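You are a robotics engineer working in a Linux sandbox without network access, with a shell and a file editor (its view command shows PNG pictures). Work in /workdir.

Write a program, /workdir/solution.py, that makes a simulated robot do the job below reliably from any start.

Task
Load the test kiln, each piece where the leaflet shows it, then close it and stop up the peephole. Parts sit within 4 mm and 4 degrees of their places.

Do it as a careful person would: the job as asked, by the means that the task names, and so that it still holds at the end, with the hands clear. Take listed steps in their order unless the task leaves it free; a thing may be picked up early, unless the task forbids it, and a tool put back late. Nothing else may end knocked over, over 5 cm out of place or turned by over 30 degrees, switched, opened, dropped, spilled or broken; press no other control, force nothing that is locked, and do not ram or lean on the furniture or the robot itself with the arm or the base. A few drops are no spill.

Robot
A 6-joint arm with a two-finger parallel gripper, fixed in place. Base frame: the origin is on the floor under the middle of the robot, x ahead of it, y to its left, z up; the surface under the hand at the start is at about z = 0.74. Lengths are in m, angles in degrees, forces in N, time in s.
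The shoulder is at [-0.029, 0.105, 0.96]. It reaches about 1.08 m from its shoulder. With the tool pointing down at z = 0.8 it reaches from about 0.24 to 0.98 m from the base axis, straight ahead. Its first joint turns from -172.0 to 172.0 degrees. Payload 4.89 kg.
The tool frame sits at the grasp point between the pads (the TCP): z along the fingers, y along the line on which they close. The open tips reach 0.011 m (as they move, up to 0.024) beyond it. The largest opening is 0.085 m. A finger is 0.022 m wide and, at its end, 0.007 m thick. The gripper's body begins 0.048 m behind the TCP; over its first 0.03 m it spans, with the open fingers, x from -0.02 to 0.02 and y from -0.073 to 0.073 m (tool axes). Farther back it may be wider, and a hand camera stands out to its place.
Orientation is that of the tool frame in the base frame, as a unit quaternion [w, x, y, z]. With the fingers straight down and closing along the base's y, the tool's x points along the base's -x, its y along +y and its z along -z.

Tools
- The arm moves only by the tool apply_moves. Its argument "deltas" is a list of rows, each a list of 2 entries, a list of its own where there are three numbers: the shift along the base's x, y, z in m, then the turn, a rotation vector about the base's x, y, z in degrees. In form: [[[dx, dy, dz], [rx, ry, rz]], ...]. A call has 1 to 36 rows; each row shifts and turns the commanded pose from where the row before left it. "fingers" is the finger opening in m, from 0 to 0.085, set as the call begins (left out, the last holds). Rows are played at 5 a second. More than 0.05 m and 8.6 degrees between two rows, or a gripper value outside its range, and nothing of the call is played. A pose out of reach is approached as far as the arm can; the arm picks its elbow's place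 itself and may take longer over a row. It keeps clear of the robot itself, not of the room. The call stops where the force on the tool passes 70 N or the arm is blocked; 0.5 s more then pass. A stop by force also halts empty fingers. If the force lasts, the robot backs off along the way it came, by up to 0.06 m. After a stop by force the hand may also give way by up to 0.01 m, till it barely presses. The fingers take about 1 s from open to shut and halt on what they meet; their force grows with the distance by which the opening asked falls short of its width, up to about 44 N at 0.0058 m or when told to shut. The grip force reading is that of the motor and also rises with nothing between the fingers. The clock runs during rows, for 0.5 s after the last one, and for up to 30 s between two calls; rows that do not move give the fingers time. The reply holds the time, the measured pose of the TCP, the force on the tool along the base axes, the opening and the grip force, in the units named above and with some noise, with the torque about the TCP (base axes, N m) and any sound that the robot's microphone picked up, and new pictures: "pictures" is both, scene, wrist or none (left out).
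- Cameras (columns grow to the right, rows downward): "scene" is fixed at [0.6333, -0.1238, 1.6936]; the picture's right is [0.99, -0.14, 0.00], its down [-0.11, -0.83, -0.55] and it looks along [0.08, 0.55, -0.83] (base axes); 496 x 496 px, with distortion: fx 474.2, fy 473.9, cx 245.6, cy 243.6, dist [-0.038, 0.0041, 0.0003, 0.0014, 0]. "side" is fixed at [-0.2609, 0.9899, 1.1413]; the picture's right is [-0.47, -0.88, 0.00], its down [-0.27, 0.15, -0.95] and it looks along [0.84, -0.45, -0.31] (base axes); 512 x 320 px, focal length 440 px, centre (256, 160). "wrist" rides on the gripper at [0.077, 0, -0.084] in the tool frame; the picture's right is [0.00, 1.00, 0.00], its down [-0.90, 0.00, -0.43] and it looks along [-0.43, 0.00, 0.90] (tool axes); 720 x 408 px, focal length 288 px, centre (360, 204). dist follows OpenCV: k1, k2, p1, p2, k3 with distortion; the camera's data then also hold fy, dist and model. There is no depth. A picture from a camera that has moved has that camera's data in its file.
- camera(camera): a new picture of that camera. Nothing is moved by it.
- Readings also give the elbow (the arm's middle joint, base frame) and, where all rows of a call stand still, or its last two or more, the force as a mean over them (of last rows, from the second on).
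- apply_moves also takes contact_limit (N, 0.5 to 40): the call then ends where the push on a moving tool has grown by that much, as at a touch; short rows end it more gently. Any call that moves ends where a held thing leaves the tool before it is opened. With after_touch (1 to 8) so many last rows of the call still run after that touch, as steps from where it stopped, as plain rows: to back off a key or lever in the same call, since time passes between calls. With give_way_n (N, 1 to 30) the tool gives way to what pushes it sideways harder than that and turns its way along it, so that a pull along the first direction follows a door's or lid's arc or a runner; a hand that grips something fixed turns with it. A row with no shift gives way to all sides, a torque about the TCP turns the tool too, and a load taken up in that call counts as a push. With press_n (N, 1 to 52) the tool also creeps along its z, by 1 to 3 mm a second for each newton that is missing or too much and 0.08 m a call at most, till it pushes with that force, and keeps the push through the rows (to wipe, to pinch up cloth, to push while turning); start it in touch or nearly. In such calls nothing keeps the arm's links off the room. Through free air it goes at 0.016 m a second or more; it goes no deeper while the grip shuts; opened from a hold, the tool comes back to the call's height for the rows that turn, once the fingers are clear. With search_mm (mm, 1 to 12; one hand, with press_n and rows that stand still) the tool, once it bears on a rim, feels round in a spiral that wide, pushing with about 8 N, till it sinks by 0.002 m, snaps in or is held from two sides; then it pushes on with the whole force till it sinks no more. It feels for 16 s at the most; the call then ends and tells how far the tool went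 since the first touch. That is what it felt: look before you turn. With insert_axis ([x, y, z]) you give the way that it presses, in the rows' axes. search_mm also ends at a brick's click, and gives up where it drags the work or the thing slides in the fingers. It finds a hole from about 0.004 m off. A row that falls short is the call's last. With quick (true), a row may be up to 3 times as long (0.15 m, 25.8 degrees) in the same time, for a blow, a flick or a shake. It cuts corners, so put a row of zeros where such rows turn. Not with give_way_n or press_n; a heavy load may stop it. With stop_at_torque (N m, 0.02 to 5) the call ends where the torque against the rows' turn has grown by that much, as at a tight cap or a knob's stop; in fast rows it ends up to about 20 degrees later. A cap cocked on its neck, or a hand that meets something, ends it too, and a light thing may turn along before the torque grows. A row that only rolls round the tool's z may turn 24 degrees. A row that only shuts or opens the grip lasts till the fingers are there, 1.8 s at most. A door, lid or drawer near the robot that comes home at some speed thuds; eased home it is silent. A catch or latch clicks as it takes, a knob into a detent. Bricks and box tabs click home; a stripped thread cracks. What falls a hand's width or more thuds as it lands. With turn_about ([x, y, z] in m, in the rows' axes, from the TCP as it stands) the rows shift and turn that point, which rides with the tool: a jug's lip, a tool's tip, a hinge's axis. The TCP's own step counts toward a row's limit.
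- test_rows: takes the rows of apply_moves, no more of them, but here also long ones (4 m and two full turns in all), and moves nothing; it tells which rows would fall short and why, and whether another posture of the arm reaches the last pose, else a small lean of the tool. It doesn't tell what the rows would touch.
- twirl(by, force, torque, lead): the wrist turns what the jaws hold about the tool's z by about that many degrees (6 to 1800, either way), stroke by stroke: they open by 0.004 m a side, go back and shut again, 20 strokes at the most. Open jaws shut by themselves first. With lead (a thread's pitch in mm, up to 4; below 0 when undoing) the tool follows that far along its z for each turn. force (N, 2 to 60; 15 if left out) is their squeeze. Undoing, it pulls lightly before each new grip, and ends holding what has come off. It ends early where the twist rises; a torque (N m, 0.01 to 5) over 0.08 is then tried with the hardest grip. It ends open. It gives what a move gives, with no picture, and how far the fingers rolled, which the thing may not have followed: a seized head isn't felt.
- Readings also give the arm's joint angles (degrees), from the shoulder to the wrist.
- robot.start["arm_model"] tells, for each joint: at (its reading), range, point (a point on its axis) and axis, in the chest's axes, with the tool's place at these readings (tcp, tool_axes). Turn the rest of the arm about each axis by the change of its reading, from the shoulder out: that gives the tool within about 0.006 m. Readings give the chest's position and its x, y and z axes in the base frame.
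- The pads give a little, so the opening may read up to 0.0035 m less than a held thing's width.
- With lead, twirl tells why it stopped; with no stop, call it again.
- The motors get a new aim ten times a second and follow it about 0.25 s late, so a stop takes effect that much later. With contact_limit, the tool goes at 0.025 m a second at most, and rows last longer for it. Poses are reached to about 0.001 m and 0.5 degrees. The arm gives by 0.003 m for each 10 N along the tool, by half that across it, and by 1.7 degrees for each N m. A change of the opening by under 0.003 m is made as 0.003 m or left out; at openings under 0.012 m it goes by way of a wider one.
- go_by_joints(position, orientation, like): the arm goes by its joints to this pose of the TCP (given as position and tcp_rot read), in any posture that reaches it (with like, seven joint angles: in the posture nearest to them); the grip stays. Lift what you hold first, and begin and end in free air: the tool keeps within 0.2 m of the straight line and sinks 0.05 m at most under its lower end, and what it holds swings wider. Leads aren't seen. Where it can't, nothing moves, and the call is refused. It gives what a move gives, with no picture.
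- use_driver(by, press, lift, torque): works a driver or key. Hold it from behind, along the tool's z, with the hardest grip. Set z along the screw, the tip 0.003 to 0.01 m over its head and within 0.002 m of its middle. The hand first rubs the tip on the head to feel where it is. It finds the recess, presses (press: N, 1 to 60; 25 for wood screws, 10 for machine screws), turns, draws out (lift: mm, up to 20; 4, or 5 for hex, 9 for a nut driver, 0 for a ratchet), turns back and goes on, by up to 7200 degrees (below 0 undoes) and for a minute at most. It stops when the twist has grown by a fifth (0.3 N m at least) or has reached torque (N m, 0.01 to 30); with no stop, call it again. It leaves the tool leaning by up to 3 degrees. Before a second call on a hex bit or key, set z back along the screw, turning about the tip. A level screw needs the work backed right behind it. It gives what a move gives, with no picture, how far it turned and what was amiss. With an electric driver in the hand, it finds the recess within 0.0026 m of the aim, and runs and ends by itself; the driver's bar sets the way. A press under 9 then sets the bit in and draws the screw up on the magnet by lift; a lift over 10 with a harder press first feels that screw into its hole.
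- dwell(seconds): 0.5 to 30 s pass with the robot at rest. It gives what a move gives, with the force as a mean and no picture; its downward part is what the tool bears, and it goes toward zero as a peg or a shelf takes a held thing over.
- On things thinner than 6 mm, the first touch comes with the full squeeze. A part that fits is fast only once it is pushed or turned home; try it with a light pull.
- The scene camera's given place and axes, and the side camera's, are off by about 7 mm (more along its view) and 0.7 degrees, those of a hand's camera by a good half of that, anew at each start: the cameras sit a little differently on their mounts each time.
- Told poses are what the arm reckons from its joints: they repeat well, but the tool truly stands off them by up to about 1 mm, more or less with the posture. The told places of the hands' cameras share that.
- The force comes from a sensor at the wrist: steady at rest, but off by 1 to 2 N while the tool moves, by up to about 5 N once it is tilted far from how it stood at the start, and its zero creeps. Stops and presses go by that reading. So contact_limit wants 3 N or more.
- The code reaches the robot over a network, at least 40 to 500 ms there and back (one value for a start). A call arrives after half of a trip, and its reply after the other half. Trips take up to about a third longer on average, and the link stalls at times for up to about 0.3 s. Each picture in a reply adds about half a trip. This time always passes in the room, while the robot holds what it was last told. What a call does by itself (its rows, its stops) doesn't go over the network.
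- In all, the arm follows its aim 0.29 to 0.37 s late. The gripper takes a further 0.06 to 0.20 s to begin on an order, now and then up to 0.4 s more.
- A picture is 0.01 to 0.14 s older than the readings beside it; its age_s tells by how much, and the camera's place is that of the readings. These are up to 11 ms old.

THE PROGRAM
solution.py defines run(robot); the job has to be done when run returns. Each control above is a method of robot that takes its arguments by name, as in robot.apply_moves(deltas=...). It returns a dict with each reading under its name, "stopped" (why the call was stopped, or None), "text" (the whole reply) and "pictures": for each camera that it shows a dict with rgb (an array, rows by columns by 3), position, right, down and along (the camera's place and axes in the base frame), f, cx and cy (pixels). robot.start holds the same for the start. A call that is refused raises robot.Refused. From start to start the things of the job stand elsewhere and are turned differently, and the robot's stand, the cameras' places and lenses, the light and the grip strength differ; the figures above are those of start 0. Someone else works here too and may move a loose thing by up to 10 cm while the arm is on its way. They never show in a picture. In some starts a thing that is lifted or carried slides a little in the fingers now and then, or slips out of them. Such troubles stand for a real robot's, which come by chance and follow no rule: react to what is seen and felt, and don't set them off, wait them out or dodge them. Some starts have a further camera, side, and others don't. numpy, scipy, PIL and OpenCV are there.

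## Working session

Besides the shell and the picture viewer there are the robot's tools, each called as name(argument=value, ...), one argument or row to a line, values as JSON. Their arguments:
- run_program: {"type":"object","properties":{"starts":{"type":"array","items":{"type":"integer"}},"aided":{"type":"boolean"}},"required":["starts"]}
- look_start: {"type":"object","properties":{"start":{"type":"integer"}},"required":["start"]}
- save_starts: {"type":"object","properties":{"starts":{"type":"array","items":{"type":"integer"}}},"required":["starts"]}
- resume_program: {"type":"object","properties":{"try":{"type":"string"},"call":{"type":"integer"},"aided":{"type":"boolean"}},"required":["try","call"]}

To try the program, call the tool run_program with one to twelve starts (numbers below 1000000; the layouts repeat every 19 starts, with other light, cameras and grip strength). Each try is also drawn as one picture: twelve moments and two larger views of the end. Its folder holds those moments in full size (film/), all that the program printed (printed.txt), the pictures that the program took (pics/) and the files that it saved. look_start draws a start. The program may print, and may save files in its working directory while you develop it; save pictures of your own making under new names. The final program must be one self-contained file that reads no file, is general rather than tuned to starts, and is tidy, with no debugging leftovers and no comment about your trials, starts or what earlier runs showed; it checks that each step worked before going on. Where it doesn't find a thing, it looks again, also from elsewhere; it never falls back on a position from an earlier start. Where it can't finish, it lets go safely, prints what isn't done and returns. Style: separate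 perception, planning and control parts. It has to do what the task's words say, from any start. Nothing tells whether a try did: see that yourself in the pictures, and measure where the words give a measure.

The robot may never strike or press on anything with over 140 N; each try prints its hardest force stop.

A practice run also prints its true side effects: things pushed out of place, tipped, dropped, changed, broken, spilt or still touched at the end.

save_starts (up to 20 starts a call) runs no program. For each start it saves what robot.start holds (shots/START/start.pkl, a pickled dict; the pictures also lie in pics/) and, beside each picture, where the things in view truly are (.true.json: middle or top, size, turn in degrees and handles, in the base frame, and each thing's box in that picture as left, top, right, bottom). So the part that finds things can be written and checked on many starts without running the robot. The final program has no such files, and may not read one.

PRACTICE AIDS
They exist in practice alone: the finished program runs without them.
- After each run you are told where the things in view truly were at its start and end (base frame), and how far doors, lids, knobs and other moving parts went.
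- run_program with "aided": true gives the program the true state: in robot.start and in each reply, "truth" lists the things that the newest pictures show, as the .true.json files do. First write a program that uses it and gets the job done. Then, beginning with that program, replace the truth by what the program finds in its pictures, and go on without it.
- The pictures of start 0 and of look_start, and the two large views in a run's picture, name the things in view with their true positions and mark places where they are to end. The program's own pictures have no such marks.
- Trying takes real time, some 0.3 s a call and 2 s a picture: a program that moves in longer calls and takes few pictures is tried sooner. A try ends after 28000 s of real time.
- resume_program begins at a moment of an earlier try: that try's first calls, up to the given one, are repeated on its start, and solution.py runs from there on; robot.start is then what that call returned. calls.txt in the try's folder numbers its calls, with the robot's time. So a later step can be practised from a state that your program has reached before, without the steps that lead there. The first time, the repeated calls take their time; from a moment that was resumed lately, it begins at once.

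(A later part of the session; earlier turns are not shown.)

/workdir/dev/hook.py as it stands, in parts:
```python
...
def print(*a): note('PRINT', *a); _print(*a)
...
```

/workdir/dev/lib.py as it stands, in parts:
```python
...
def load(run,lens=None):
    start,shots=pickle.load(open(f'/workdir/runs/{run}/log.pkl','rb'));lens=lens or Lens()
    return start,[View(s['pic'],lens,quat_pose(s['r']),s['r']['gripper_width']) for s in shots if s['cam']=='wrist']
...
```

```bash
cd /workdir && ls && ls src dev | head -150 && grep -E "square|touch|bung" runs/052_start341/notes.txt | tail -40
```

```text
dev
pics
runs
shots
solution.py
src
start0
view
dev:
acc.py
bad1.pkl
bad2.pkl
base.py
build.sh
cal.pkl
col.pkl
collect.py
ed.py
end.py
ex1.py
ex2.py
ex3.py
ex4.py
ex5.py
ex6.py
exp_264.py
exp_hold.py
exp_lying.py
final.sh
final_037.py
final_042.py
final_049.py
final_051.py
force.py
force_ends.py
he14.pkl
hook.py
lib.py
m1.pkl
m1.py
m2.py
m3.py
mc.py
measure.py
mk_hold.py
mkexp.py
pics.py
r1.py
r2.py
r3.py
sabotage.py
sabotage2.py
sabotage3.py
sabotage4.py
shoves.py
show.py
slips.py
solution_016.py
solution_027.py
solution_029.py
solution_031.py
solution_035.py
src_v1
src_v2
src_v3
src_v4
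src_v5
src_v6
src_v7
sum.sh
t1.py
t10.py
t11.py
t12.py
t13.py
t14.py
t15.py
t16.py
t17.py
t18.py
t19.py
t2.py
t20.py
t21.py
t22.py
t23.py
t24.py
t25.py
t3.py
t30.py
t31.py
t32.py
t33.py
t34.py
t35.py
t36.py
t37.py
t38.py
t39.py
t4.py
t40.py
t41.py
t42.py
t43.py
t44.py
t45.py
t5.py
t50.py
t51.py
t52.py
t53.py
t54.py
t55.py
t56.py
t57.py
t58.py
t59.py
t6.py
t60.py
t60_035.pkl
t60_036.pkl
t61.py
t62.py
t63.py
t64.py
t65.py
t66.py
t67.py
t68.py
t69.py
t7.py
t70.py
t71.py
t72.py
t73.py
t74.py
t75.py
t76.py
t77.py
t78.py
t79.py
t8.py
t80.py
t81.py
t82.py
t83.py
t9.py
trk.py

src:
a_geometry.py
b_catalogue.py
c_view.py
d_scene.py
e_arm.py
f_plan.py
g_control.py
h_job.py
22 p10 found bung 0.72 [ 0.499 -0.019  0.012] 0
35 p13 touch 0.7 [0.3, 0.3, 1.3] 43.6 [ 0.4 -0.2  0.7]
52 p17 touch -0.1 [-0.6, 0.0, 1.2] 43.6 [ 0.3  0.2 -0.1]
69 p21 touch -0.3 [-0.7, 0.1, 1.0] 18.0 [ 0.1 -0.1 -0.3]
86 p25 touch -0.8 [-1.1, 0.2, 0.7] 18.0 [-0.3  0.  -0.8]
107 p31 touch 0.4 [-0.2, -0.1, 1.8] 51.8 [0.4 0.4 0.4]
142 p41 touch 0.6 [-0.2, 0.5, 0.5] 51.8 [0.2 0.3 0.6]
159 p45 touch 0.1 [-0.4, 0.5, 0.6] 40.3 [ 0.2 -0.2  0.1]
176 p49 touch 1.0 [-0.7, 0.4, 0.6] 38.5 [0.1 0.1 1. ]
193 p53 touch 1.1 [-0.8, 0.2, 1.2] 42.1 [0.1 0.3 1.1]
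210 p57 touch 1.3 [-0.8, 0.3, 0.8] 44.3 [ 0.1 -0.2  1.3]
237 p65 touch 0.8 [-0.6, 0.2, 0.2] 22.0 [ 0.4 -0.1  0.8]
259 p71 touch -1.1 [-0.6, 0.3, -2.3] 31.7 [-0.2  0.  -1.1]
263 p72 move bung 9.8 0.2 [  5.  65.  46. 117.  98.  54.] relay
265 p73 sight bung 0.78 [0.0017 0.1174]
270 p74 hold bung 0.47 0.82 [0.  0.5 0.6] [0.  1.6 0.1] 
273 p75 hold bung 0.77 0.77
276 p75 touch 0.8 [-1.1, 0.4, 0.3] 24.1 [0.2 0.  0.8]
280 p76 sight bung 0.76 [0.0004 0.204 ]
280 p76 move bung 3.9 0.2 [   1.   58.   59.  115.   80. -100.] 
282 p77 sight bung 0.74 [0.0011 0.0001]
287 p78 hold bung 0.63 0.82 [-0.4  0.5  0.2] [-0.1  0.2 -0.3] 
290 p79 hold bung 0.7 0.83 [ 0.3  0.2 -0.2] [ 0.  -0.6  0.1] SLID
295 p79 touch -2.2 [-4.1, -5.9, 0.0] 24.1 [-0.8  2.2  1.1]
309 p82 sight bung 0.75 [0.0026 0.3572]
309 p82 square -1.2 [ 2.2 -0.4  0.4] [-1.1 -2.2 -0.4] 3
327 p85 sight bung 0.75 [0.001  0.2782]
327 p85 square -0.9 [1.5 0.  0.1] [-0.9 -1.2 -0.6] 3
327 p85 placed bung [1.7 0.1]
331 p87 doubt? bung 1 0.82 [1.0000e-03 1.0684e+00]
```

```bash
cd /workdir && cat dev/final.sh && wc -l src/*.py && diff -r src dev/src_v7
```

```text
#!/bin/sh
# the final file: the sources without note() lines
cd /workdir && cat src/*.py | grep -v '^ *note(' > solution.py && python -c "import solution" && rm -rf __pycache__
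   172 src/a_geometry.py
   210 src/b_catalogue.py
   531 src/c_view.py
   207 src/d_scene.py
    93 src/e_arm.py
   316 src/f_plan.py
   133 src/g_control.py
   381 src/h_job.py
  2043 total
diff -r src/h_job.py dev/src_v7/h_job.py
339c339
<         """The bung can roll or creep out as it is let go; if it has, grip it again and push it home."""
---
>         """The bung can roll about its peg as it is let go; if it has, grip it again where it sits."""
348c348
<             aside, inward = (apply(inverse(target) @ seated.pose, PEG_MIDDLE) - PEG_MIDDLE)[:2]
---
>             aside = (apply(inverse(target) @ seated.pose, PEG_MIDDLE) - PEG_MIDDLE)[0]
350c350
<             if abs(turn_between(target, seated.pose) @ target[:3, 1]) < 1.3 and inward > -1.8 * MM:
---
>             if abs(turn_between(target, seated.pose) @ target[:3, 1]) < 1.3:
352,353c352
<             proud = min(inward, 0) * target[:3, 1]
<             again = shift(aside * target[:3, 0] + proud) @ tool
---
>             again = shift(aside * target[:3, 0]) @ tool
358d356
<                 self.arm.feel(shift(-proud) @ self.arm.aim, 4)
```

```bash
cd /workdir && cat src/h_job.py
```

```text
class Loader:
    """Does the leaflet's steps one after the other, checks each, and mends what goes wrong."""

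    MOST_ATTEMPTS = 8   # for one step
    MOST_MOVES = 10     # for one step, with those that clear its way
    SQUEEZE = 8 * MM

    # Outlooks over the table, in the kiln's frame: x, y, heading, distance, lean.
    ROUND = [(-0.3, 0.17, 10, 0.46, 22), (-0.4, -0.16, 0, 0.42, 3), (0, -0.17, 0, 0.42, 3),
             (0.4, -0.16, 0, 0.42, 3), (0.33, 0.15, -10, 0.46, 22), (0, 0.2, 0, 0.47, 24)]
    SECOND_ROUND = [(-0.2, 0.1, -40, 0.42, 5), (-0.5, 0.1, 30, 0.42, 15), (-0.35, -0.15, 70, 0.42, 0),
                    (0, -0.15, 70, 0.42, 0), (0, -0.15, -70, 0.42, 0), (0.35, -0.15, -70, 0.42, 0),
                    (0.5, 0.1, -30, 0.42, 15), (0.2, 0.1, 40, 0.42, 5)]

    def __init__(self, robot):
        self.arm = Arm(robot)
        self.kinematics = Kinematics(robot.start)
        self.scene = self.planner = self.hold = None
        self.doubts = Counter()

    def work(self):
        self.survey()
        attempts, step = Counter(), STEPS[0]
        while attempts[step] < self.MOST_ATTEMPTS:
            try:
                self.regain()
                step = self.scene.next_step()
                if step is None or step.covers or attempts[step]:
                    self.check_kiln(step)
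                if step is None:
                    return
                self.load(step)
            except Trouble as trouble:
                print(f"{step.shape.name if step else 'last check'}: {trouble}")
            attempts[step] += 1
        raise Trouble("too many attempts")

    def withdraw(self):
        """Put down anything still held, if need be right below the hand, and take the hand clear."""
        if self.is_holding():
            with contextlib.suppress(Trouble):
                self.set_aside()
        if self.is_holding():
            self.arm.feel(shift((self.scene.level - self.arm.aim[2, 3]) * Z) @ self.arm.aim, 5)
            self.arm.set_fingers(self.hold.width + PLACE_ROOM)
        if self.scene and self.arm.aim[2, 3] < self.scene.level + 0.25:
            self.arm.feel(shift(0.1 * Z) @ self.arm.aim, 10)

    # ---- getting about and looking

    def go(self, pose, opening=WIDEST_OPENING):
        held = self.hold and self.hold.thing
        poses = None if pose is None else self.planner.route(self.arm.aim, pose, opening, held)
        if poses is None:
            raise Trouble("there is no clear way")
        if held:
            self.arm.follow(poses, 0.03)
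        else:
            self.arm.follow(poses, 0.045, fingers=float(opening))

    def look_from(self, outlooks):
        """Pictures from those of the outlooks (target, heading, distance, lean) that can be got to."""
        views = []
        for outlook in outlooks:
            try:
                self.go(self.planner.outlook(*outlook))
                views.append(self.arm.look())
            except Trouble as trouble:
                print(f"an outlook is left out: {trouble}")
        return views

    def over_table(self, outlooks):
        kiln = self.scene.kiln.pose
        return [(apply(kiln, (x, y, 0)), bearing(kiln[:, 1]) + heading, distance, lean)
                for x, y, heading, distance, lean in outlooks]

    def around(self, point, distance=0.3, veer=35, lean=8):
        """Two outlooks on a point, from the kiln's front left and front right."""
        return [(point, bearing(self.scene.kiln.pose[:, 1]) + side, distance, lean) for side in (-veer, veer)]

    def kiln_guesses(self):
        """Places at which to look for the kiln: what the fixed cameras suggest, then all round."""
        pictures, hand = self.arm.robot.start["pictures"], self.arm.pose[:3, 3]
        for name in ("scene", "side"):
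            if name in pictures:
                yield from (kiln for _, kiln in guess_kiln(View(pictures[name], Lens(pictures[name])), hand))
        for veer in (0, 25, -25):
            yield Thing(KILN, turn((bearing(hand) + veer) * Z) @ standing_at(0.7, 0, TABLE_Z, 0))

    def find_kiln(self):
        """Find the kiln base and calibrate the hand's camera on it; gives the views of it."""
        for guess in self.kiln_guesses():
            self.scene = Scene(guess)
            self.planner = Planner(self.kinematics, self.scene)
            self.arm.lens.mount = np.eye(4)
            views = self.look_from([(guess.middle, bearing(guess.middle), 0.38, 0)])
            found = views and guess_kiln(views[0], self.arm.pose[:3, 3])
            note('kiln', [round(support, 2) for support, _ in found])
            support, kiln = max(found, key=lambda entry: entry[0], default=(0, None))
            if support < 0.9 * LIKELY:
                continue
            kiln = self.scene.kiln = face_front(kiln, views)
            views += self.look_from((kiln.middle, bearing(kiln.pose[:, 1]) + veer, 0.28, lean)
                                    for veer, lean in ((-135, -15), (-65, 0), (65, 0), (135, -15)))
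            kiln = self.scene.kiln = face_front(calibrate(kiln, views), views)
            note('calibrated', [round(edge_support(kiln, view)[0], 2) for view in views])
            if len(views) > 2 and np.mean([edge_support(kiln, view)[0] for view in views]) > LIKELY:
                return views
        self.scene = None
        raise Trouble("the kiln is nowhere to be seen")

    def survey(self):
        views = self.find_kiln()
        self.arm.lens.grey = measure_grey(self.scene.kiln, views)
        views += self.look_from(self.over_table(self.ROUND))
        self.scene.kiln = calibrate(self.scene.kiln, views)
        self.scene.take_stock(views)
        note('survey', self.scene.kiln.pose[:3, 3].round(4), round(bearing(self.scene.kiln.pose[:, 0]), 2), len(views), len(self.scene.pieces), len(self.scene.cards), scene=self.scene)
        self.search()

    def search(self):
        """Look for missing pieces: where they were last, then over the table, then from other sides.

        A pot on its side is also looked at from both ends, since mouth and foot look alike from above.
        """
        spots = [(*piece.middle[:2], self.scene.level + 0.04) for piece in self.scene.lost]
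        rounds = [self.around(np.array(spot), 0.33) for spot in spots]
        for outlooks in rounds + [self.over_table(self.SECOND_ROUND), self.over_table(self.ROUND)]:
            views = self.scene.missing and self.look_from(outlooks)
            if views:
                self.scene.find_missing(views)
        self.scene.lost = []
        for piece in [piece for piece in self.scene.pieces if piece.rolls]:
            axis = piece.pose[:, 2]
            views = self.look_from((piece.middle, bearing(way), 0.22, 36) for way in (axis, -axis))
            if views:
                self.scene.tell_ends(piece, views)

    def regain(self):
        """After a setback, put down what is still in the fingers and find what has gone astray."""
        if self.is_holding():
            self.set_aside()
        elif self.hold:
            self.scene.lost.append(self.hold.thing.moved(self.arm.pose))
            self.hold = None
        if self.scene.lost:
            self.search()

    def check_kiln(self, step):
        """See that the steps before this one (None: all steps) still hold, as far as they can be seen.

        Before the wall section goes on, the camera also looks under the shelves.
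        """
        middle, below = self.scene.kiln.middle + (0.04 if step else 0.09) * Z, step is WALL_STEP
        low_outlooks = self.around(middle, 0.28, 75, 45)[::-1] if below else []
        views = self.look_from(self.around(middle) + low_outlooks)
        doubted = []
        for piece in filter(None, map(self.scene.placed, reversed(STEPS))):
            covered = self.planner.without(piece).in_the_way(piece)
            if (below or not covered) and self.scene.doubts(piece, views, covered):
                doubted.append(piece)
        for piece in doubted:
            if piece in self.scene.pieces:
                self.uncover(piece)
                self.scene.sight(piece, self.near_views(piece), 0.5 * LIKELY)
        if self.scene.next_step() is not step:
            raise Trouble("something in the kiln is out of place")

    def near_views(self, piece):
        """Pictures of a piece from near by, from either side and from the front."""
        distance = 0.16 + piece.shape.radius
        views = self.look_from([*self.around(piece.middle, distance, 55, 10),
                                (piece.middle, bearing(self.scene.kiln.pose[:, 1]), distance, 28)])
        if not views:
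            raise Trouble(f"the {piece.shape.name} cannot be looked at")
        return views

    # ---- handling

    def is_holding(self):
        return self.hold is not None and self.arm.opening > self.hold.width - 0.7 * self.SQUEEZE

    def heeds(self, doubt):
        """A doubt that rests on a single picture is heeded once for each step."""
        key = doubt, self.scene.next_step()
        self.doubts[key] += 1
        return self.doubts[key] == 1

    def load(self, step):
        """Bring a piece to a step's place, and see that it is there.

        The bung is the last thing to go in, so it comes out again before an earlier step is mended.
        """
        if not self.scene.piece_for(step):
            self.search()
        for _ in range(self.MOST_MOVES):
            if self.scene.placed(step):
                note('placed', step.shape.name, (offset(self.scene.placed(step), self.scene.target(step)) / (MM, 1)).round(1))
                return
            piece, target = self.scene.piece_for(step), self.scene.target(step)
            if not piece:
                raise Trouble("it is nowhere to be seen")
            bung = self.scene.placed(BUNG_STEP)
            move = (bung and self.planner.next_move(bung)) or self.planner.next_move(piece, target)
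            if not move:
                self.draw_in(piece)
                continue
            note('move', move.piece.shape.name, round(move.cost, 1), round(move.grip.cost, 1), self.kinematics.joints(move.pick).round(), '' if self.scene.fills(Thing(move.piece.shape, move.target), step) else 'relay')
            self.carry(move)

    def uncover(self, piece):
        """Set aside whatever lies over a piece."""
        for _ in range(self.MOST_MOVES):
            move = self.planner.without(piece).in_the_way(piece) and self.planner.next_move(piece)
            if not move:
                return
            note('move', move.piece.shape.name, round(move.cost, 1), 'uncover')
            self.carry(move)

    def carry(self, move):
        try:
            if self.pick(move):
                self.put(move.target)
        except Trouble:
            if not self.hold:
                self.planner.shunned.append(move.pick)
            raise

    def draw_in(self, piece):
        """Pull nearer a wall section that no grip serves; any other such piece is to be found anew."""
        haul = piece.shape is WALL and self.planner.without(piece).haul(piece)
        if not haul:
            self.scene.replace(piece, None)
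            raise Trouble("no grip serves")
        hook, pull = haul
        back = shift(-HOVER * hook[:3, 2])
        self.go(back @ hook, 0)
        if self.arm.feel(hook, 6) < 2.5 * MM:
            self.arm.feel(shift(pull) @ hook, 15)
            note('haul', self.arm.reading['wrist_force'], self.kinematics.joints(hook).round())
        drawn = piece.moved(shift(0.75 * (self.arm.pose - hook)[:3, 3] * (1, 1, 0)))
        self.arm.follow([back @ self.arm.aim])
        self.scene.replace(piece, drawn)
        if not self.scene.sight(drawn, self.near_views(drawn)):
            raise Trouble("it is not where it was drawn to")

    def pick(self, move):
        """Take a piece up; False if it isn't quite where it was believed, so that a new plan is due.

        A piece that looks wrong in the fingers is let go and measured again.
        """
        piece, width, step = move.piece, move.grip.width, self.scene.next_step()
        way = self.planner.without(piece).way_out(piece)
        out, hover = shift(way), shift(unit(way) * min(length(way), HOVER))
        self.go(out @ move.pick, width + PICK_ROOM)
        if length(way) > HOVER:
            self.arm.follow([hover @ move.pick])
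        seen = self.scene.sight(piece, [self.arm.look()])
        if not seen or (offset(seen, piece.pose) > (5 * MM, 4)).any() or self.scene.next_step() is not step:
            self.arm.follow([out @ move.pick])
            if seen:
                return False
            raise Trouble(f"the {piece.shape.name} is not where it was")
        tool = aligned(seen, piece.pose).pose @ inverse(piece.pose) @ move.pick
        self.arm.follow([hover @ tool])
        met = self.arm.feel(tool, 6) > 2.5 * MM
        if not met:
            self.arm.set_fingers(width - self.SQUEEZE)
            note('grip', round(self.arm.opening / MM, 1), self.arm.reading['finger_force'], self.arm.reading['wrist_force'], ((self.arm.pose - tool)[:3, 3] / MM).round(1))
        if met or abs(self.arm.opening - width + MM) > 4.5 * MM:
            self.scene.replace(seen, None)
            self.let_go(width + PICK_ROOM, out @ tool)
            raise Trouble("the fingers met something" if met else "the fingers did not shut on the piece")
        hold = Hold(Thing(piece.shape, inverse(move.grip.tool)), width)
        if hold.watch(self.arm.look(), self.scene.without(seen).things) < LIKELY and self.heeds("grip"):
            self.let_go(width + PICK_ROOM, out @ tool)
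            return False
        self.scene.pieces.remove(seen)
        self.hold = hold
        self.arm.follow([out @ tool])
        return True

    def put(self, target):
        """Set the held piece down at a pose, let go once it is borne there, and see how it sits."""
        piece, width = Thing(self.hold.thing.shape, target), self.hold.width
        step = next((step for step in STEPS if self.scene.fills(piece, step)), None)
        way, engagement = self.planner.way_out(piece), step.engagement if step else 0.0
        out, sideways = shift(way), way[2] == 0
        self.go(out @ target @ inverse(self.hold.thing.pose), width)
        for attempt in range(3):
            self.check_hold(step)
            tool = target @ inverse(self.hold.thing.pose)
            self.arm.follow([out @ tool])
            short = self.arm.feel(tool, 8 if engagement else 5, 8 * MM, engagement)
            if sideways and attempt > 0 and short > 3.5 * MM:
                self.arm.feel_round(-way)
                short = (self.arm.pose - tool)[:3, 3] @ unit(way)
            note('touch', round(short / MM, 1), self.arm.reading['wrist_force'], round(self.arm.opening / MM, 1), ((self.arm.pose - tool)[:3, 3] @ target[:3, :3] / MM).round(1))
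            if short < (3.5 * MM if sideways or attempt == 0 else 0.01):
                break
            self.arm.follow([shift(way - short * unit(way)) @ self.arm.aim])
            if short > 0.015 and not sideways:
                self.planner.shunned.append(tool)
                raise Trouble("something is in the piece's way")
        else:
            raise Trouble("the piece does not go home")
        if sideways:
            self.arm.ease(tool, apply(target, PEG_MIDDLE))
        self.hold = None
        self.scene.pieces.append(piece)
        self.let_go(width + PLACE_ROOM, shift(way - short * unit(way)) @ self.arm.aim)
        if sideways:
            self.square(piece, tool, width, way)
        elif not self.scene.sight(piece, [self.arm.look()]):
            raise Trouble(f"the {piece.shape.name} is not as it was put")

    def check_hold(self, step):
        """Measure the piece in the fingers; on its way to a step's place, also look over the kiln's load."""
        view = self.arm.look()
        score = self.hold.watch(view, self.scene.things)
        if not self.is_holding():
            raise Trouble("the piece has slipped out")
        if step and score < LIKELY and self.heeds("hold"):
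            raise Trouble("the piece sits badly in the fingers")
        load = filter(None, map(self.scene.placed, STEPS if step else ()))
        held = self.hold.thing.moved(view.tool)
        if any(self.scene.doubts(piece, [view], True, held) for piece in load) and self.heeds("load"):
            raise Trouble("something in the kiln seems to have moved")

    def let_go(self, opening, retreat):
        """Open the fingers a little, and wide once the hand has drawn back."""
        self.arm.set_fingers(opening)
        self.arm.follow([retreat])
        self.arm.set_fingers(WIDEST_OPENING)

    def square(self, bung, tool, width, way):
        """The bung can roll or creep out as it is let go; if it has, grip it again and push it home."""
        target = bung.pose
        for _ in range(self.MOST_ATTEMPTS):
            views = self.near_views(bung)
            bung = self.scene.sight(bung, views)
            if not bung:
                raise Trouble("the bung is not as it was put")
            others = self.scene.without(bung).things
            seated = refine(bung, views, others, IN_PEEPHOLE, target @ shift(PEG_MIDDLE))
            aside, inward = (apply(inverse(target) @ seated.pose, PEG_MIDDLE) - PEG_MIDDLE)[:2]
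            note('square', round(aside / MM, 1), (turn_between(target, seated.pose) @ target[:3, :3]).round(1), ((seated.middle - apply(target, BUNG.middle)) @ target[:3, :3] / MM).round(1), len(views), thing=seated)
            if abs(turn_between(target, seated.pose) @ target[:3, 1]) < 1.3 and inward > -1.8 * MM:
                return
            proud = min(inward, 0) * target[:3, 1]
            again = shift(aside * target[:3, 0] + proud) @ tool
            self.go(shift(way) @ again, width + PICK_ROOM)
            if self.arm.feel(again, 6) < 2.5 * MM:
                self.arm.set_fingers(width - self.SQUEEZE)
                self.arm.ease(again, apply(target, PEG_MIDDLE))
                self.arm.feel(shift(-proud) @ self.arm.aim, 4)
            self.let_go(width + PLACE_ROOM, shift(way) @ self.arm.aim)

    def set_aside(self):
        """Put the held piece on a free place on the table."""
        grip = Grip(inverse(self.hold.thing.pose), self.hold.width, 0)
        move = self.planner.aside(self.hold.thing.moved(self.arm.pose), [(0, grip, self.arm.pose)])
        if not move:
            raise Trouble("there is no place to put it down")
        self.put(move.target)


def run(robot):
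    loader = Loader(robot)
    try:
        loader.work()
        print("The kiln is loaded and closed, and the peephole is stopped.")
    except Trouble as trouble:
        steps = loader.scene.open_steps() if loader.scene else STEPS
        print(f"Given up ({trouble}). Not in place: {', '.join(step.shape.name for step in steps)}.")
        try:
            loader.withdraw()
        except Trouble as further:
            print(f"The hand could not be taken clear: {further}")
```

```bash
cd /workdir && cat src/e_arm.py src/g_control.py; cat dev/t83.py; python dev/t83.py 052; cat runs/052_start341/calls.txt | tail -60
```

```text
# ======================================================================================
# Planning
# ======================================================================================

class Kinematics:
    """The six joints of the arm, in the posture that it starts in (elbow up, wrist outward)."""

    def __init__(self, start):
        model = start["arm_model"]
        point, axis = np.array(model["point"]), np.array(model["axis"])
        self.hub = np.array(start["chest position"]) + point[0]
        self.upper = length(np.cross(point[3] - point[1], axis[1]))
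        self.fore = length(np.cross(point[4] - point[3], axis[1]))
        self.aside = (point[5] - point[0]) @ axis[1]
        self.wrist = (point[5] - point[6]) @ axis[5]
        self.hand = (np.array(model["tcp"]) - point[5]) @ axis[6]
        self.limits = np.delete(np.array(model["range"]), 2, axis=0)

    def joints(self, pose, spare=0.0):
        """The joint angles for a tool pose, or None; `spare` is the reach to keep in hand."""
        x, z = pose[:3, 0], pose[:3, 2]
        centre = pose[:3, 3] - self.hand * z - self.hub
        radius = np.hypot(centre[0], centre[1])
        if radius < 0.3:
            return None
        pan = np.arctan2(centre[1], centre[0]) - np.arcsin(self.aside / radius)
        out, side = np.array([np.cos(pan), np.sin(pan), 0]), np.array([-np.sin(pan), np.cos(pan), 0])
        link = unit(np.cross(z, side))
        wrist = centre - self.wrist * link
        stretch = np.hypot(wrist @ out, wrist[2])
        if stretch > self.upper + self.fore - spare:
            return None
        elbow = np.arccos(min((stretch ** 2 - self.upper ** 2 - self.fore ** 2)
                              / (2 * self.upper * self.fore), 0.999))
        lift = (np.arctan2(wrist @ out, wrist[2])
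                - np.arctan2(self.fore * np.sin(elbow), self.upper + self.fore * np.cos(elbow)))
        pitch = np.arctan2(-link[2], link @ out)
        roll = np.arctan2(np.cross(x, link) @ z, -link @ x)
        angles = np.degrees([pan, lift, elbow, lift + elbow - pitch, np.arccos(z @ side), roll])
        inside = (angles > self.limits[:, 0]) & (angles < self.limits[:, 1])
        return angles if inside.all() else None

    def reaches(self, pose, spare=6 * MM):
        """Whether the pose is in reach with some stretch and some roll to spare."""
        angles = self.joints(pose, spare)
        return angles is not None and abs(angles[5]) < self.limits[5, 1] - 1000 * spare

    def forearm(self, pose):
        """Points over the forearm and the housing at its end, which stands out to the right of the hand."""
        pan, lift, elbow = self.joints(pose, -5 * MM)[:3]
        return apply(shift(self.hub) @ turn(pan * Z) @ turn(lift * Y) @ shift(self.upper * Z)
                     @ turn(elbow * Y) @ shift(self.fore * Z), FOREARM)

    def flight(self, start, end, level, tuck):
        """Tool poses that go round the arm's base, no lower than a level; None if one is out of reach.

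        They stay `tuck` nearer than the farther end, and turn the way that spares the last joint.
        """
        first, last = self.joints(start, -5 * MM), self.joints(end, -5 * MM)
        spin = (last[0] - last[5]) - (first[0] - first[5])
        spin += wrap(bearing(end[:, 1]) - bearing(start[:, 1]) - spin)
        unspun = turn(-spin * Z) @ end
        places = []
        for pose, angles in ((start, first), (end, last)):
            out = pose[:2, 3] - self.hub[:2]
            places.append(np.array([length(out), angles[0] + wrap(bearing(out) - angles[0]), pose[2, 3]]))
        farthest = max(places[0][0], places[1][0]) - tuck
        aloft = [(min(radius, farthest), pan, max(z, level)) for radius, pan, z in places]
        corners = np.array([(*places[0], 0), (*aloft[0], 0), (*aloft[1], 1), (*places[1], 1)])
        poses = [start]
        for a, b in itertools.pairwise(corners):
            count = int(np.ceil(length((b - a) * (1, np.radians(a[0]), 1, np.radians(spin) / 8)) / 0.02))
            for radius, pan, z, share in np.linspace(a, b, count + 1)[1:]:
                pose = turn(spin * share * Z) @ blend(start, unspun, share)
                pose[:3, 3] = apply(turn(pan * Z), (radius, 0, z)) + self.hub * (1, 1, 0)
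                if self.joints(pose, 2 * MM) is None:
                    return None
                poses.append(pose)
        return poses


def hand_pose(place, heading, lean=0.0):
    """Fingers down and the camera facing the heading; a lean tips the fingers that way too."""
    return shift(place) @ turn(heading * Z) @ turn((180 - lean) * Y)


def viewpoint(target, heading, lean, distance):
    """The tool pose whose camera shows the target in the part of the picture free of fingers."""
    pose = hand_pose((0, 0, 0), heading, lean)
    sight = apply(turn(14 * Y), CAMERA_ALONG)
    return shift(target - apply(pose, CAMERA_AT + distance * sight)) @ pose


# ======================================================================================
# Control
# ======================================================================================

class Trouble(Exception):
    """A step went wrong in a way that another attempt may mend."""


def row_between(start, end):
    return [(end[:3, 3] - start[:3, 3]).tolist(), turn_between(start, end).tolist()]


def paced(poses, step):
    """Poses along this way, `step` apart at most, with a soft start and a soft stop."""
    costs = [max(length(b[:3, 3] - a[:3, 3]) / step, length(turn_between(a, b)) / 7.5, 1e-6)
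             for a, b in itertools.pairwise(poses)]
    marks = np.r_[0, np.cumsum(costs)]
    for count in itertools.count(1):
        speeds = np.minimum(np.minimum(np.arange(1, count + 1), np.arange(count, 0, -1)) / 3, 1)
        if speeds.sum() >= marks[-1]:
            break
    places = np.interp(np.cumsum(speeds) / speeds.sum() * marks[-1], marks, np.arange(len(poses)))
    legs = np.minimum(places.astype(int), len(poses) - 2)
    return [blend(poses[leg], poses[leg + 1], place - leg) for leg, place in zip(legs, places)]


class Arm:
    """Moves, grips and pictures.

    `aim` is the pose that the motors have been told, `idle` the force reading before the last touch.
    """

    STILL = [[0, 0, 0], [0, 0, 0]]
    MOST_ROWS = 36
    GIVE = 0.25 * MM  # for each newton

    def __init__(self, robot):
        self.robot = robot
        self.reading = robot.start
        self.aim, self.idle = self.pose, self.force
        self.lens = Lens(robot.start["pictures"]["wrist"], self.pose)

    @property
    def pose(self):
        pose = shift(self.reading["position"])
        pose[:3, :3] = Rotation.from_quat(np.roll(self.reading["tcp_rot"], -1)).as_matrix()
        return pose

    @property
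    def opening(self):
        return self.reading["gripper_width"]

    @property
    def force(self):
        return np.array(self.reading["wrist_force"])

    def call(self, rows, **options):
        """Play rows; tells whether they were stopped."""
        try:
            self.reading = self.robot.apply_moves(deltas=rows, **options)
        except self.robot.Refused as refusal:
            raise Trouble(f"a move was refused: {refusal}") from refusal
        if self.reading["stopped"]:
            self.aim = self.pose
        return bool(self.reading["stopped"])

    def play(self, poses, **options):
        """Go through poses, a row each, until the last or a stop; tells whether there was a stop."""
        rows = [row_between(a, b) for a, b in itertools.pairwise([self.aim, *poses])]
        for first in range(0, len(rows), self.MOST_ROWS):
            if self.call(rows[first:first + self.MOST_ROWS], **options):
                return True
        # The aim is drawn toward the reading, which takes out sag and drift but not every jitter.
        self.aim = blend(poses[-1], self.pose, 0.3 if is_near(self.pose, poses[-1], 1.2 * MM, 0.8) else 1)
        return False

    def follow(self, poses, step=0.02, **options):
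        """Go through the poses in free air and end precisely at the last."""
        goal = poses[-1]
        for _ in range(3):
            if self.play(paced([self.aim, *poses], step), **options):
                raise Trouble(f"a move was {self.reading['stopped'].split(';')[0]}")
            if is_near(self.pose, goal, 1.2 * MM, 0.8) or not is_near(self.pose, goal, 0.03, 10):
                break
            poses = [goal]
        if not is_near(self.pose, goal, 4 * MM, 2):
            raise Trouble("the arm did not get to its pose")

    def feel(self, goal, limit, beyond=0.0, engagement=0.0):
        """Go straight to a pose, and `beyond` it, until a touch; gives how far short the tool ends.

        The last millimetres go slowly; over an `engagement` the tool also gives way to the sides,
        so that a chamfer can guide it.
        """
        way, self.idle = unit(goal[:3, 3] - self.aim[:3, 3]), self.force
        options, step = ({"give_way_n": 1}, 0.5 * MM) if engagement else ({}, MM)

        def short():
            return float((goal[:3, 3] - self.pose[:3, 3]) @ way)

        def advance(distance, pace, **more):
            count = int(np.ceil(distance / pace))
            poses = [shift(way * distance * (row + 1) / count) @ self.aim for row in range(count)]
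            stopped = bool(poses) and self.play(poses, contact_limit=limit, **more)
            return stopped or (self.idle - self.force) @ way > 0.7 * limit

        touched = advance(short() - engagement - 4 * MM, 5 * MM)
        for _ in range(4):
            if not touched and short() + beyond > MM:
                touched = advance(min(short() + beyond, self.MOST_ROWS * step), step, **options)
        if "left the tool" in (self.reading["stopped"] or ""):
            raise Trouble("the piece has slipped out")
        return short()

    def feel_round(self, way):
        """Press along a direction and feel round for a hole."""
        self.call([self.STILL] * 2, press_n=6, search_mm=5, insert_axis=unit(way).tolist())
        self.aim = self.pose

    def ease(self, planned, pivot):
        """Turn the hand about a point to its planned orientation, and shift it till little pushes on it."""
        self.play([turn(turn_between(self.pose, planned), pivot) @ self.aim] * 3)
        for _ in range(3):
            push = self.force - self.idle
            if length(push) > 0.8:
                self.play([shift(self.GIVE * push) @ self.aim] * 3)

    def set_fingers(self, opening):
        self.call([self.STILL] * 4, fingers=float(opening))

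    def look(self):
        self.call([self.STILL], pictures="wrist")
        return View(self.reading["pictures"]["wrist"], self.lens, self.pose, self.opening)
exec(open('/workdir/dev/lib.py').read())
import os
for d in [x for a in sys.argv[1:] for x in sorted(glob.glob(f'/workdir/runs/{a}_*'))]:
    if not os.path.exists(d+'/log.pkl'): continue
    L=pickle.load(open(d+'/log.pkl','rb'));N=L['notes']
    sc=[n[4] for n in N if n[4]];K=sc[0][0][1]
    for k,n in enumerate(N):
        if not n[2].startswith('square'): continue
        t=[m for m in N[:k] if m[2].startswith(('touch','square'))][-1]
        if not t[2].startswith('touch'): print('   again',' '.join(n[2].split()));continue
        C=L['calls'];i=t[0]-1
        while not('contact_limit' in C[i][2] or 'press_n' in C[i][2]): i-=1
        p0=np.array(C[i][3]['position']);out=[];j=i
        while True:
            r=C[j][3];out.append('%.1f(%.0fN)'%((np.array(r['position'])-p0)@K[:3,1]/MM,np.array(r['wrist_force'])@K[:3,1]))
            if 'fingers' in C[j][2]: break
            j+=1
        print(os.path.basename(d)[4:],'short',t[2].split()[1],(C[i][3]['stopped'] or 'no stop')[:9],' '.join(out),'|',' '.join(n[2].split()[2:]))
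start339 short -0.9 no stop 0.0(-3N) -0.1(-4N) -0.1(-1N) -0.7(-0N) -0.7(-0N) -4.0(0N) -4.1(-0N) | [ 1.7 -1.3 0.3] [ 0.1 -4. -1.1] 3
   again square -0.5 [ 1.3 -0.8 0.6] [-0.4 -0.3 -1. ] 3
start340 short -2.2 no stop 0.0(-5N) -0.1(-4N) -0.1(-1N) -0.2(-1N) -0.2(-0N) -4.5(0N) -4.5(1N) | [2.5 0.6 0.1] [ 0. -3.7 -0.8] 3
   again square 0.1 [1.7 0.1 0.7] [ 0.2 -0.3 -0.6] 3
start341 short -2.2 no stop 0.0(-7N) -0.0(-9N) -0.0(-1N) -0.0(-1N) -0.0(-1N) -3.7(-0N) -3.7(0N) | [ 2.2 -0.4 0.4] [-1.1 -2.2 -0.4] 3
   again square -0.9 [1.5 0. 0.1] [-0.9 -1.2 -0.6] 3
start342 short -1.2 no stop 0.0(-2N) -0.4(-1N) -0.5(-1N) 0.1(-1N) -2.3(-1N) -2.3(-1N) | [ 1.1 -0.9 1.4] [-0.5 -2.1 0. ] 3
   again square -1.1 [ 2.5 -0.3 1. ] [-0.9 -0.5 0.4] 3
start343 short -0.2 no stop 0.0(-5N) 0.1(-3N) 0.1(-2N) -0.4(2N) -4.5(2N) -4.8(2N) | [ 2.9 -0.8 -0.6] [-1.3 -5.1 -0.9] 3
   again square -0.7 [ 2.6 0.5 -0.8] [-0.9 -1. -0.6] 3
start344 short 1.8 no stop 0.0(-8N) 0.0(-5N) 0.0(-6N) -0.6(-1N) -0.7(-1N) -5.2(-1N) -5.2(-1N) | [ 2.7 -1.1 0.4] [ 0.2 -5.1 -1.4] 3
   again square -0.0 [ 4. -0.4 0.4] [ 0.1 -0.4 -0.6] 3
272 651.7 s apply_moves
273 652.7 s apply_moves
274 654.5 s apply_moves
275 658.0 s apply_moves
276 660.4 s apply_moves
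277 662.3 s apply_moves
278 664.2 s apply_moves
279 666.5 s apply_moves
280 667.4 s apply_moves
281 674.9 s apply_moves
282 675.8 s apply_moves
283 677.1 s apply_moves
284 680.6 s apply_moves
285 682.3 s apply_moves
286 684.2 s apply_moves
287 685.1 s apply_moves
288 687.0 s apply_moves
289 693.0 s apply_moves
290 693.9 s apply_moves
291 695.4 s apply_moves
292 696.9 s apply_moves
293 704.8 s apply_moves
294 712.3 s apply_moves
295 716.0 s apply_moves
296 717.2 s apply_moves
297 718.5 s apply_moves
298 719.8 s apply_moves
299 721.1 s apply_moves
300 722.4 s apply_moves
301 724.3 s apply_moves
302 726.0 s apply_moves
303 728.3 s apply_moves
304 732.0 s apply_moves
305 732.9 s apply_moves
306 737.9 s apply_moves
307 738.8 s apply_moves
308 741.6 s apply_moves
309 742.5 s apply_moves
310 745.2 s apply_moves
311 747.6 s apply_moves
312 749.1 s apply_moves
313 751.0 s apply_moves
314 752.3 s apply_moves
315 753.6 s apply_moves
316 754.9 s apply_moves
317 756.3 s apply_moves
318 757.4 s apply_moves
319 759.1 s apply_moves
320 760.8 s apply_moves
321 763.1 s apply_moves
322 766.8 s apply_moves
323 767.7 s apply_moves
324 772.7 s apply_moves
325 773.6 s apply_moves
326 776.3 s apply_moves
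327 777.2 s apply_moves
328 780.5 s apply_moves
329 781.4 s apply_moves
330 784.6 s apply_moves
331 785.5 s apply_moves
```

```bash
cd /workdir && cat dev/t79.py dev/t82.py dev/sabotage4.py; ls runs/052_start341 runs/052_start341/pics | head -130; cat runs/052_start341/printed.txt | tail
```

```text
import numpy as np
# true end middles (mm): prop shelf prop shelf pink yellow cup vase bowl cones wall lid bung
E={327:[(643,488),(704,499),(715,559),(654,548),(657,546),(701,502),(677,571),(727,523),(630,524),(679,475),(679,524),(679,523),(636,430)],
328:[(608,595),(597,534),(537,523),(548,584),(551,581),(595,537),(572,607),(621,557),(525,561),(574,511),(574,559),(574,558),(530,465)],
329:[(572,558),(632,569),(644,630),(583,618),(586,616),(630,572),(606,642),(655,593),(560,595),(610,546),(609,594),(608,593),(565,499)],
330:[(503,559),(492,499),(431,488),(442,548),(446,546),(489,502),(465,571),(516,522),(418,525),(469,475),(468,523),(468,523),(424,430)],
331:[(679,595),(668,534),(608,523),(619,583),(622,581),(666,536),(642,607),(692,558),(596,560),(645,511),(643,559),(643,559),(601,466)],
332:[(644,629),(633,569),(573,558),(583,617),(586,616),(631,571),(607,642),(657,592),(561,595),None,(609,594),(609,594),(566,501)],
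333:[(501,488),(563,499),(573,559),(513,548),(516,545),(560,501),(536,572),(586,522),(490,525),(539,475),(537,524),(537,524),(495,431)],
334:[(488,-431),(498,-491),(559,-503),(548,-441),(545,-445),(501,-489),(572,-465),(522,-515),(525,-418),(475,-467),(524,-467),(524,-467),(430,-424)],
335:[(573,417),(633,428),(644,489),(583,477),(587,474),(631,431),(606,501),(656,452),(560,454),(609,403),(608,454),(607,453),(564,360)],
336:[(680,524),(668,464),(608,452),(618,513),(622,510),(666,466),(642,536),(692,487),(597,489),(645,440),(644,488),(644,488),(601,395)],
337:[(573,488),(562,428),(502,417),(513,477),(516,475),(559,431),(536,501),(586,451),(490,454),(539,405),(537,453),(536,454),(494,360)],
338:[(714,560),(704,499),(643,488),(654,548),(657,546),(701,502),(677,571),(727,523),(632,525),(680,475),(679,524),(678,524),(636,431)]}
P=[[(0,50.5),(0,-50.5)],[(35,0),(-35,0)]]*2+[[p] for p in [(-31,0),(31,0),(-35,33),(35,33),(-35,-33),(35,-33),(0,0),(0,0),(36,-95)]]
g=50/2**.5
for s,e in E.items():
    a=np.radians(-135 if s==334 else -45);R=np.array([[np.cos(a),-np.sin(a)],[np.sin(a),np.cos(a)]])
    w=np.array(e[10],float);o=np.array([523.6,-466.9]) if s==334 else np.array([643.4,559.0]);c=o+np.round((w-o)/g)*g
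    print(s,' '.join('  - ' if q is None else f'{min(np.linalg.norm(R.T@(q-c)-p) for p in ps):4.1f}' for q,ps in zip(e,P)))
import sys
run,groups=sys.argv[1],eval(sys.argv[2])
sys.argv=['x',run,'[]','[]']
exec(open('/workdir/dev/t78.py').read())
V=[view(f) for f in fs[1:12]];kiln=calibrate(kiln,V)
wall=Thing(WALL,kiln.pose@WALL_STEP.place);lid=Thing(LID,kiln.pose@STEPS[-2].place);bung=Thing(BUNG,kiln.pose@STEPS[-1].place);ims=[]
for g in groups:
    vs=[view(F[n]) for n in g]
    b=refine(settle(bung,vs,[wall,lid]),vs,[wall,lid],IN_PEEPHOLE,bung.pose@shift(PEG_MIDDLE))
    print(g,(apply(inverse(bung.pose),b.middle)/MM-BUNG.middle/MM).round(1),rel(b,bung)[1],round(likeness(b,vs,[wall,lid]),2))
    ims+=[zoom(v,bung,[wall,lid],size=380,scale=1.5,label=str(n)) for v,n in zip(vs,g)]
grid(ims,3,'/workdir/view/a.png')

# ---- dev only: leave the bung short the first time, to practise pushing it home
_ease = Arm.ease
_done = []
def _short_ease(self, planned, pivot):
    _ease(self, planned, pivot)
    if not _done:
        _done.append(1)
        back = np.random.default_rng(int(abs(pivot[0]) * 1e6)).choice([2.0, 2.8, 4.0]); _print('drawn back', back)
        self.play([shift(-back * MM * _S[0].scene.kiln.pose[:3, 1]) @ self.aim] * 3)
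Arm.ease = _short_ease
_near, _S, _init0 = Loader.near_views, [], Loader.__init__
def _init1(self, robot): _init0(self, robot); _S.append(self)
Loader.__init__ = _init1
def _near_views(self, piece):
    views = _near(self, piece)
    if piece.shape is BUNG:
        _print('truth', [(t['name'].split()[1], t['centre'], t['yaw'], t['tilt']) for t in _L.shots[-1]['truth'] or () if t['name'] in ('peephole bung', 'kiln wall section')])
    return views
Loader.near_views = _near_views
runs/052_start341:
calls.txt
film
film.png
log.pkl
notes.txt
pics
printed.txt
solution.py

runs/052_start341/pics:
000_scene.json
000_scene.png
000_side.json
000_side.png
000_wrist.json
000_wrist.png
003_wrist.json
003_wrist.png
006_wrist.json
006_wrist.png
008_wrist.json
008_wrist.png
011_wrist.json
011_wrist.png
013_wrist.json
013_wrist.png
016_wrist.json
016_wrist.png
018_wrist.json
018_wrist.png
021_wrist.json
021_wrist.png
023_wrist.json
023_wrist.png
026_wrist.json
026_wrist.png
028_wrist.json
028_wrist.png
031_wrist.json
031_wrist.png
037_wrist.json
037_wrist.png
041_wrist.json
041_wrist.png
050_wrist.json
050_wrist.png
053_wrist.json
053_wrist.png
060_wrist.json
060_wrist.png
063_wrist.json
063_wrist.png
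072_wrist.json
072_wrist.png
075_wrist.json
075_wrist.png
081_wrist.json
081_wrist.png
085_wrist.json
085_wrist.png
093_wrist.json
093_wrist.png
096_wrist.json
096_wrist.png
101_wrist.json
101_wrist.png
105_wrist.json
105_wrist.png
113_wrist.json
113_wrist.png
116_wrist.json
116_wrist.png
118_wrist.json
118_wrist.png
120_wrist.json
120_wrist.png
126_wrist.json
126_wrist.png
129_wrist.json
129_wrist.png
137_wrist.json
137_wrist.png
141_wrist.json
141_wrist.png
146_wrist.json
146_wrist.png
150_wrist.json
150_wrist.png
152_wrist.json
152_wrist.png
154_wrist.json
154_wrist.png
156_wrist.json
156_wrist.png
160_wrist.json
160_wrist.png
165_wrist.json
165_wrist.png
169_wrist.json
169_wrist.png
176_wrist.json
176_wrist.png
179_wrist.json
179_wrist.png
184_wrist.json
184_wrist.png
187_wrist.json
187_wrist.png
195_wrist.json
195_wrist.png
197_wrist.json
197_wrist.png
203_wrist.json
203_wrist.png
206_wrist.json
206_wrist.png
214_wrist.json
214_wrist.png
216_wrist.json
216_wrist.png
221_wrist.json
221_wrist.png
225_wrist.json
225_wrist.png
232_wrist.json
232_wrist.png
234_wrist.json
234_wrist.png
240_wrist.json
shelf: a move was stopped in row 9: the held thing left the tool
drawn back 2.8
truth [('wall', [0.574, 0.559, 0.83], -45.0, 0), ('bung', [0.528, 0.464, 0.848], -45.0, 3)]
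truth [('wall', [0.574, 0.559, 0.83], -45.0, 0), ('bung', [0.528, 0.464, 0.848], -45.0, 3)]
The kiln is loaded and closed, and the peephole is stopped.
```

```bash
cd /workdir && grep -E "survey|calibrated|wall|lid" runs/052_start341/notes.txt; python - <<'E'
import pickle,numpy as np
exec(open('/workdir/dev/lib.py').read())
L=pickle.load(open('runs/052_start341/log.pkl','rb'));C=L['calls']
sc=[n[4] for n in L['notes'] if n[4]];K=sc[0][0][1]
print(K.round(4))
for i in range(288,len(C)):
    r=C[i][3]
    print(i+1,{k:v for k,v in C[i][2].items() if k!='deltas'},((np.array(r['position'])-K[:3,3])@K[:3,:3]*1000).round(1),(np.array(r['wrist_force'])@K[:3,:3]).round(1),r['gripper_width'],(r['stopped'] or '')[:40])
E
```

```text
10 p4 calibrated [0.81, 0.9, 0.84, 0.87, 0.86]
22 p10 found wall section 0.67 [-0.304  0.074  0.055] 0
22 p10 found lid 0.8 [0.339 0.052 0.025] 0
22 p10 survey [0.5709 0.5586 0.7402] -44.88 11 13 2
222 p62 move wall section 2.1 0.0 [ 61.  54.  56. 110.  90. -67.] 
224 p63 sight wall section 0.73 [0.0009 0.0671]
229 p64 hold wall section 0.43 0.69 [ 0.   0.3 -0.6] [ 0.4  0.1 -0.1] 
233 p65 hold wall section 0.45 0.86 [0.2 0.6 1.9] [-1.   0.2  0.1] SLID
242 p66 sight wall section 0.8 [0.0009 0.257 ]
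242 p66 placed wall section [0.9 0.3]
246 p68 doubt? wall section 2 0.77 [0.0008 0.0596]
246 p68 move lid 0.6 0.0 [ 15.  63.  44. 107.  90. -16.] 
248 p69 sight lid 0.9 [0.0016 0.0788]
253 p70 hold lid 0.52 0.83 [ 0.2  0.3 -0.5] [-0.1  0.  -0.4] 
256 p71 hold lid 0.69 0.69
256 p71 doubt? wall section 0 1 [0. 0.]
263 p72 sight lid 0.88 [0.0012 0.2112]
263 p72 placed lid [1.2 0.2]
290 p79 doubt? wall section 0 1 [0. 0.]
290 p79 doubt? lid 0 1 [0. 0.]
331 p87 doubt? lid 2 0.87 [0.0007 0.2619]
[[ 7.086e-01  7.056e-01  1.000e-04  5.709e-01]
 [-7.056e-01  7.086e-01  0.000e+00  5.586e-01]
 [-0.000e+00 -1.000e-04  1.000e+00  7.402e-01]
 [ 0.000e+00  0.000e+00  0.000e+00  1.000e+00]]
289 {} [  35.2 -160.6  124.9] [-1.2 -0.2 -0.3] 0.0241 
290 {'pictures': 'wrist'} [  35.2 -160.7  125.1] [-1.1 -0.2 -0.5] 0.0241 
291 {} [  36.1 -160.2  123.7] [-0.6 -0.1 -0.7] 0.0241 
292 {'contact_limit': 8} [  35.5 -144.9  124.5] [-1.  -0.4 -0.7] 0.0241 
293 {'contact_limit': 8, 'give_way_n': 1} [  35.2 -123.8  124.9] [-0.8 -0.5 -0.5] 0.0241 
294 {'contact_limit': 8, 'give_way_n': 1} [  35.2 -114.7  125.4] [ 0.1 -3.7 -0.1] 0.0241 
295 {'contact_limit': 8, 'give_way_n': 1} [  35.3 -113.1  125.7] [ 1.3 -7.1 -0. ] 0.0241 
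296 {} [  35.5 -113.1  125. ] [-0.3 -8.6  1.4] 0.0241 
297 {} [  35.5 -113.1  125. ] [-0.7 -1.  -0.9] 0.0241 
298 {} [  35.5 -113.1  124.9] [-0.9 -0.9 -0.8] 0.0241 
299 {} [  35.5 -113.1  124.9] [-0.6 -0.8 -0.7] 0.0241 
300 {} [  35.4 -116.7  125.3] [-0.9 -0.1 -0.4] 0.0241 
301 {'fingers': 0.031} [  35.4 -116.7  125.4] [-1.   0.3 -0.1] 0.031 
302 {} [  35.3 -164.1  125.4] [-0.7  0.7 -0.1] 0.031 
303 {'fingers': 0.085} [  35.2 -164.   125.3] [-0.8  0.8 -0.3] 0.085 
304 {'fingers': 0.085} [ 57.1 -91.9 214.7] [-1.5 -0.9 -0.3] 0.085 
305 {'pictures': 'wrist'} [ 57.1 -92.  214.8] [-1.5 -0.9 -0.2] 0.085 
306 {'fingers': 0.085} [ 17.6 -83.9 214.7] [ 0.2  0.1 -0.3] 0.085 
307 {'pictures': 'wrist'} [ 17.6 -83.9 214.8] [ 0.1  0.1 -0.3] 0.085 
308 {'fingers': 0.085} [  35.4 -107.1  216.3] [-1.4  0.1 -0.5] 0.085 
309 {'pictures': 'wrist'} [  35.3 -107.2  216.1] [-1.1  0.3 -0.4] 0.085 
310 {'fingers': 0.036000000000000004} [  34.4 -162.7  124.2] [-1.   0.4  0.4] 0.036 
311 {'contact_limit': 6} [  35.4 -121.1  124.3] [-1.  -0.6 -0.5] 0.036 
312 {'contact_limit': 6} [  34.8 -117.9  124.6] [-0.9 -0.6 -0.3] 0.036 
313 {'fingers': 0.016} [  35.4 -117.9  124.6] [-0.4 -0.5 -0.2] 0.0241 
314 {} [  35.4 -117.9  124.6] [-0.3 -0.6 -0.4] 0.0241 
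315 {} [  35.4 -117.9  124.6] [-0.4 -0.6 -0.3] 0.0241 
316 {} [  35.4 -117.9  124.6] [-0.6 -0.4 -0.4] 0.0241 
317 {} [  35.4 -117.9  124.5] [-0.6 -0.1  2.2] 0.0241 
318 {'contact_limit': 4} [  35.5 -116.9  124.5] [-1.9 -1.3  2.9] 0.0241 
319 {'fingers': 0.031} [  35.3 -116.5  124.1] [-1.  -0.3 -0.1] 0.031 
320 {} [  35.  -161.4  124.2] [-1.1  0.6 -0.5] 0.031 
321 {'fingers': 0.085} [  35.  -161.4  124.2] [-0.8  0.6 -0.6] 0.0853 
322 {'fingers': 0.085} [ 56.3 -94.5 212.9] [-1.8 -0.5 -0.6] 0.0853 
323 {'pictures': 'wrist'} [ 56.2 -94.4 212.9] [-2.1 -0.3 -0.5] 0.0853 
324 {'fingers': 0.085} [ 17.2 -85.6 214. ] [ 0.1  0.4 -0.3] 0.0853 
325 {'pictures': 'wrist'} [ 17.3 -85.6 214. ] [-0.1  0.8 -0.4] 0.0853 
326 {'fingers': 0.085} [  34.9 -109.5  215.3] [-1.6  0.1 -0.5] 0.0853 
327 {'pictures': 'wrist'} [  34.8 -109.5  215.2] [-1.5  0.2 -0.4] 0.0853 
328 {'fingers': 0.085} [ -7.4 -10.4 321.9] [-1.1 -0.1 -0.7] 0.0853 
329 {'pictures': 'wrist'} [ -7.1 -10.6 321.9] [-1.2 -0.1 -0.4] 0.0853 
330 {'fingers': 0.085} [  6.8  -9.9 321.7] [-0.4  0.2 -0.3] 0.0853 
331 {'pictures': 'wrist'} [  6.8  -9.8 321.9] [-0.4  0.1 -0.2] 0.0853 
```

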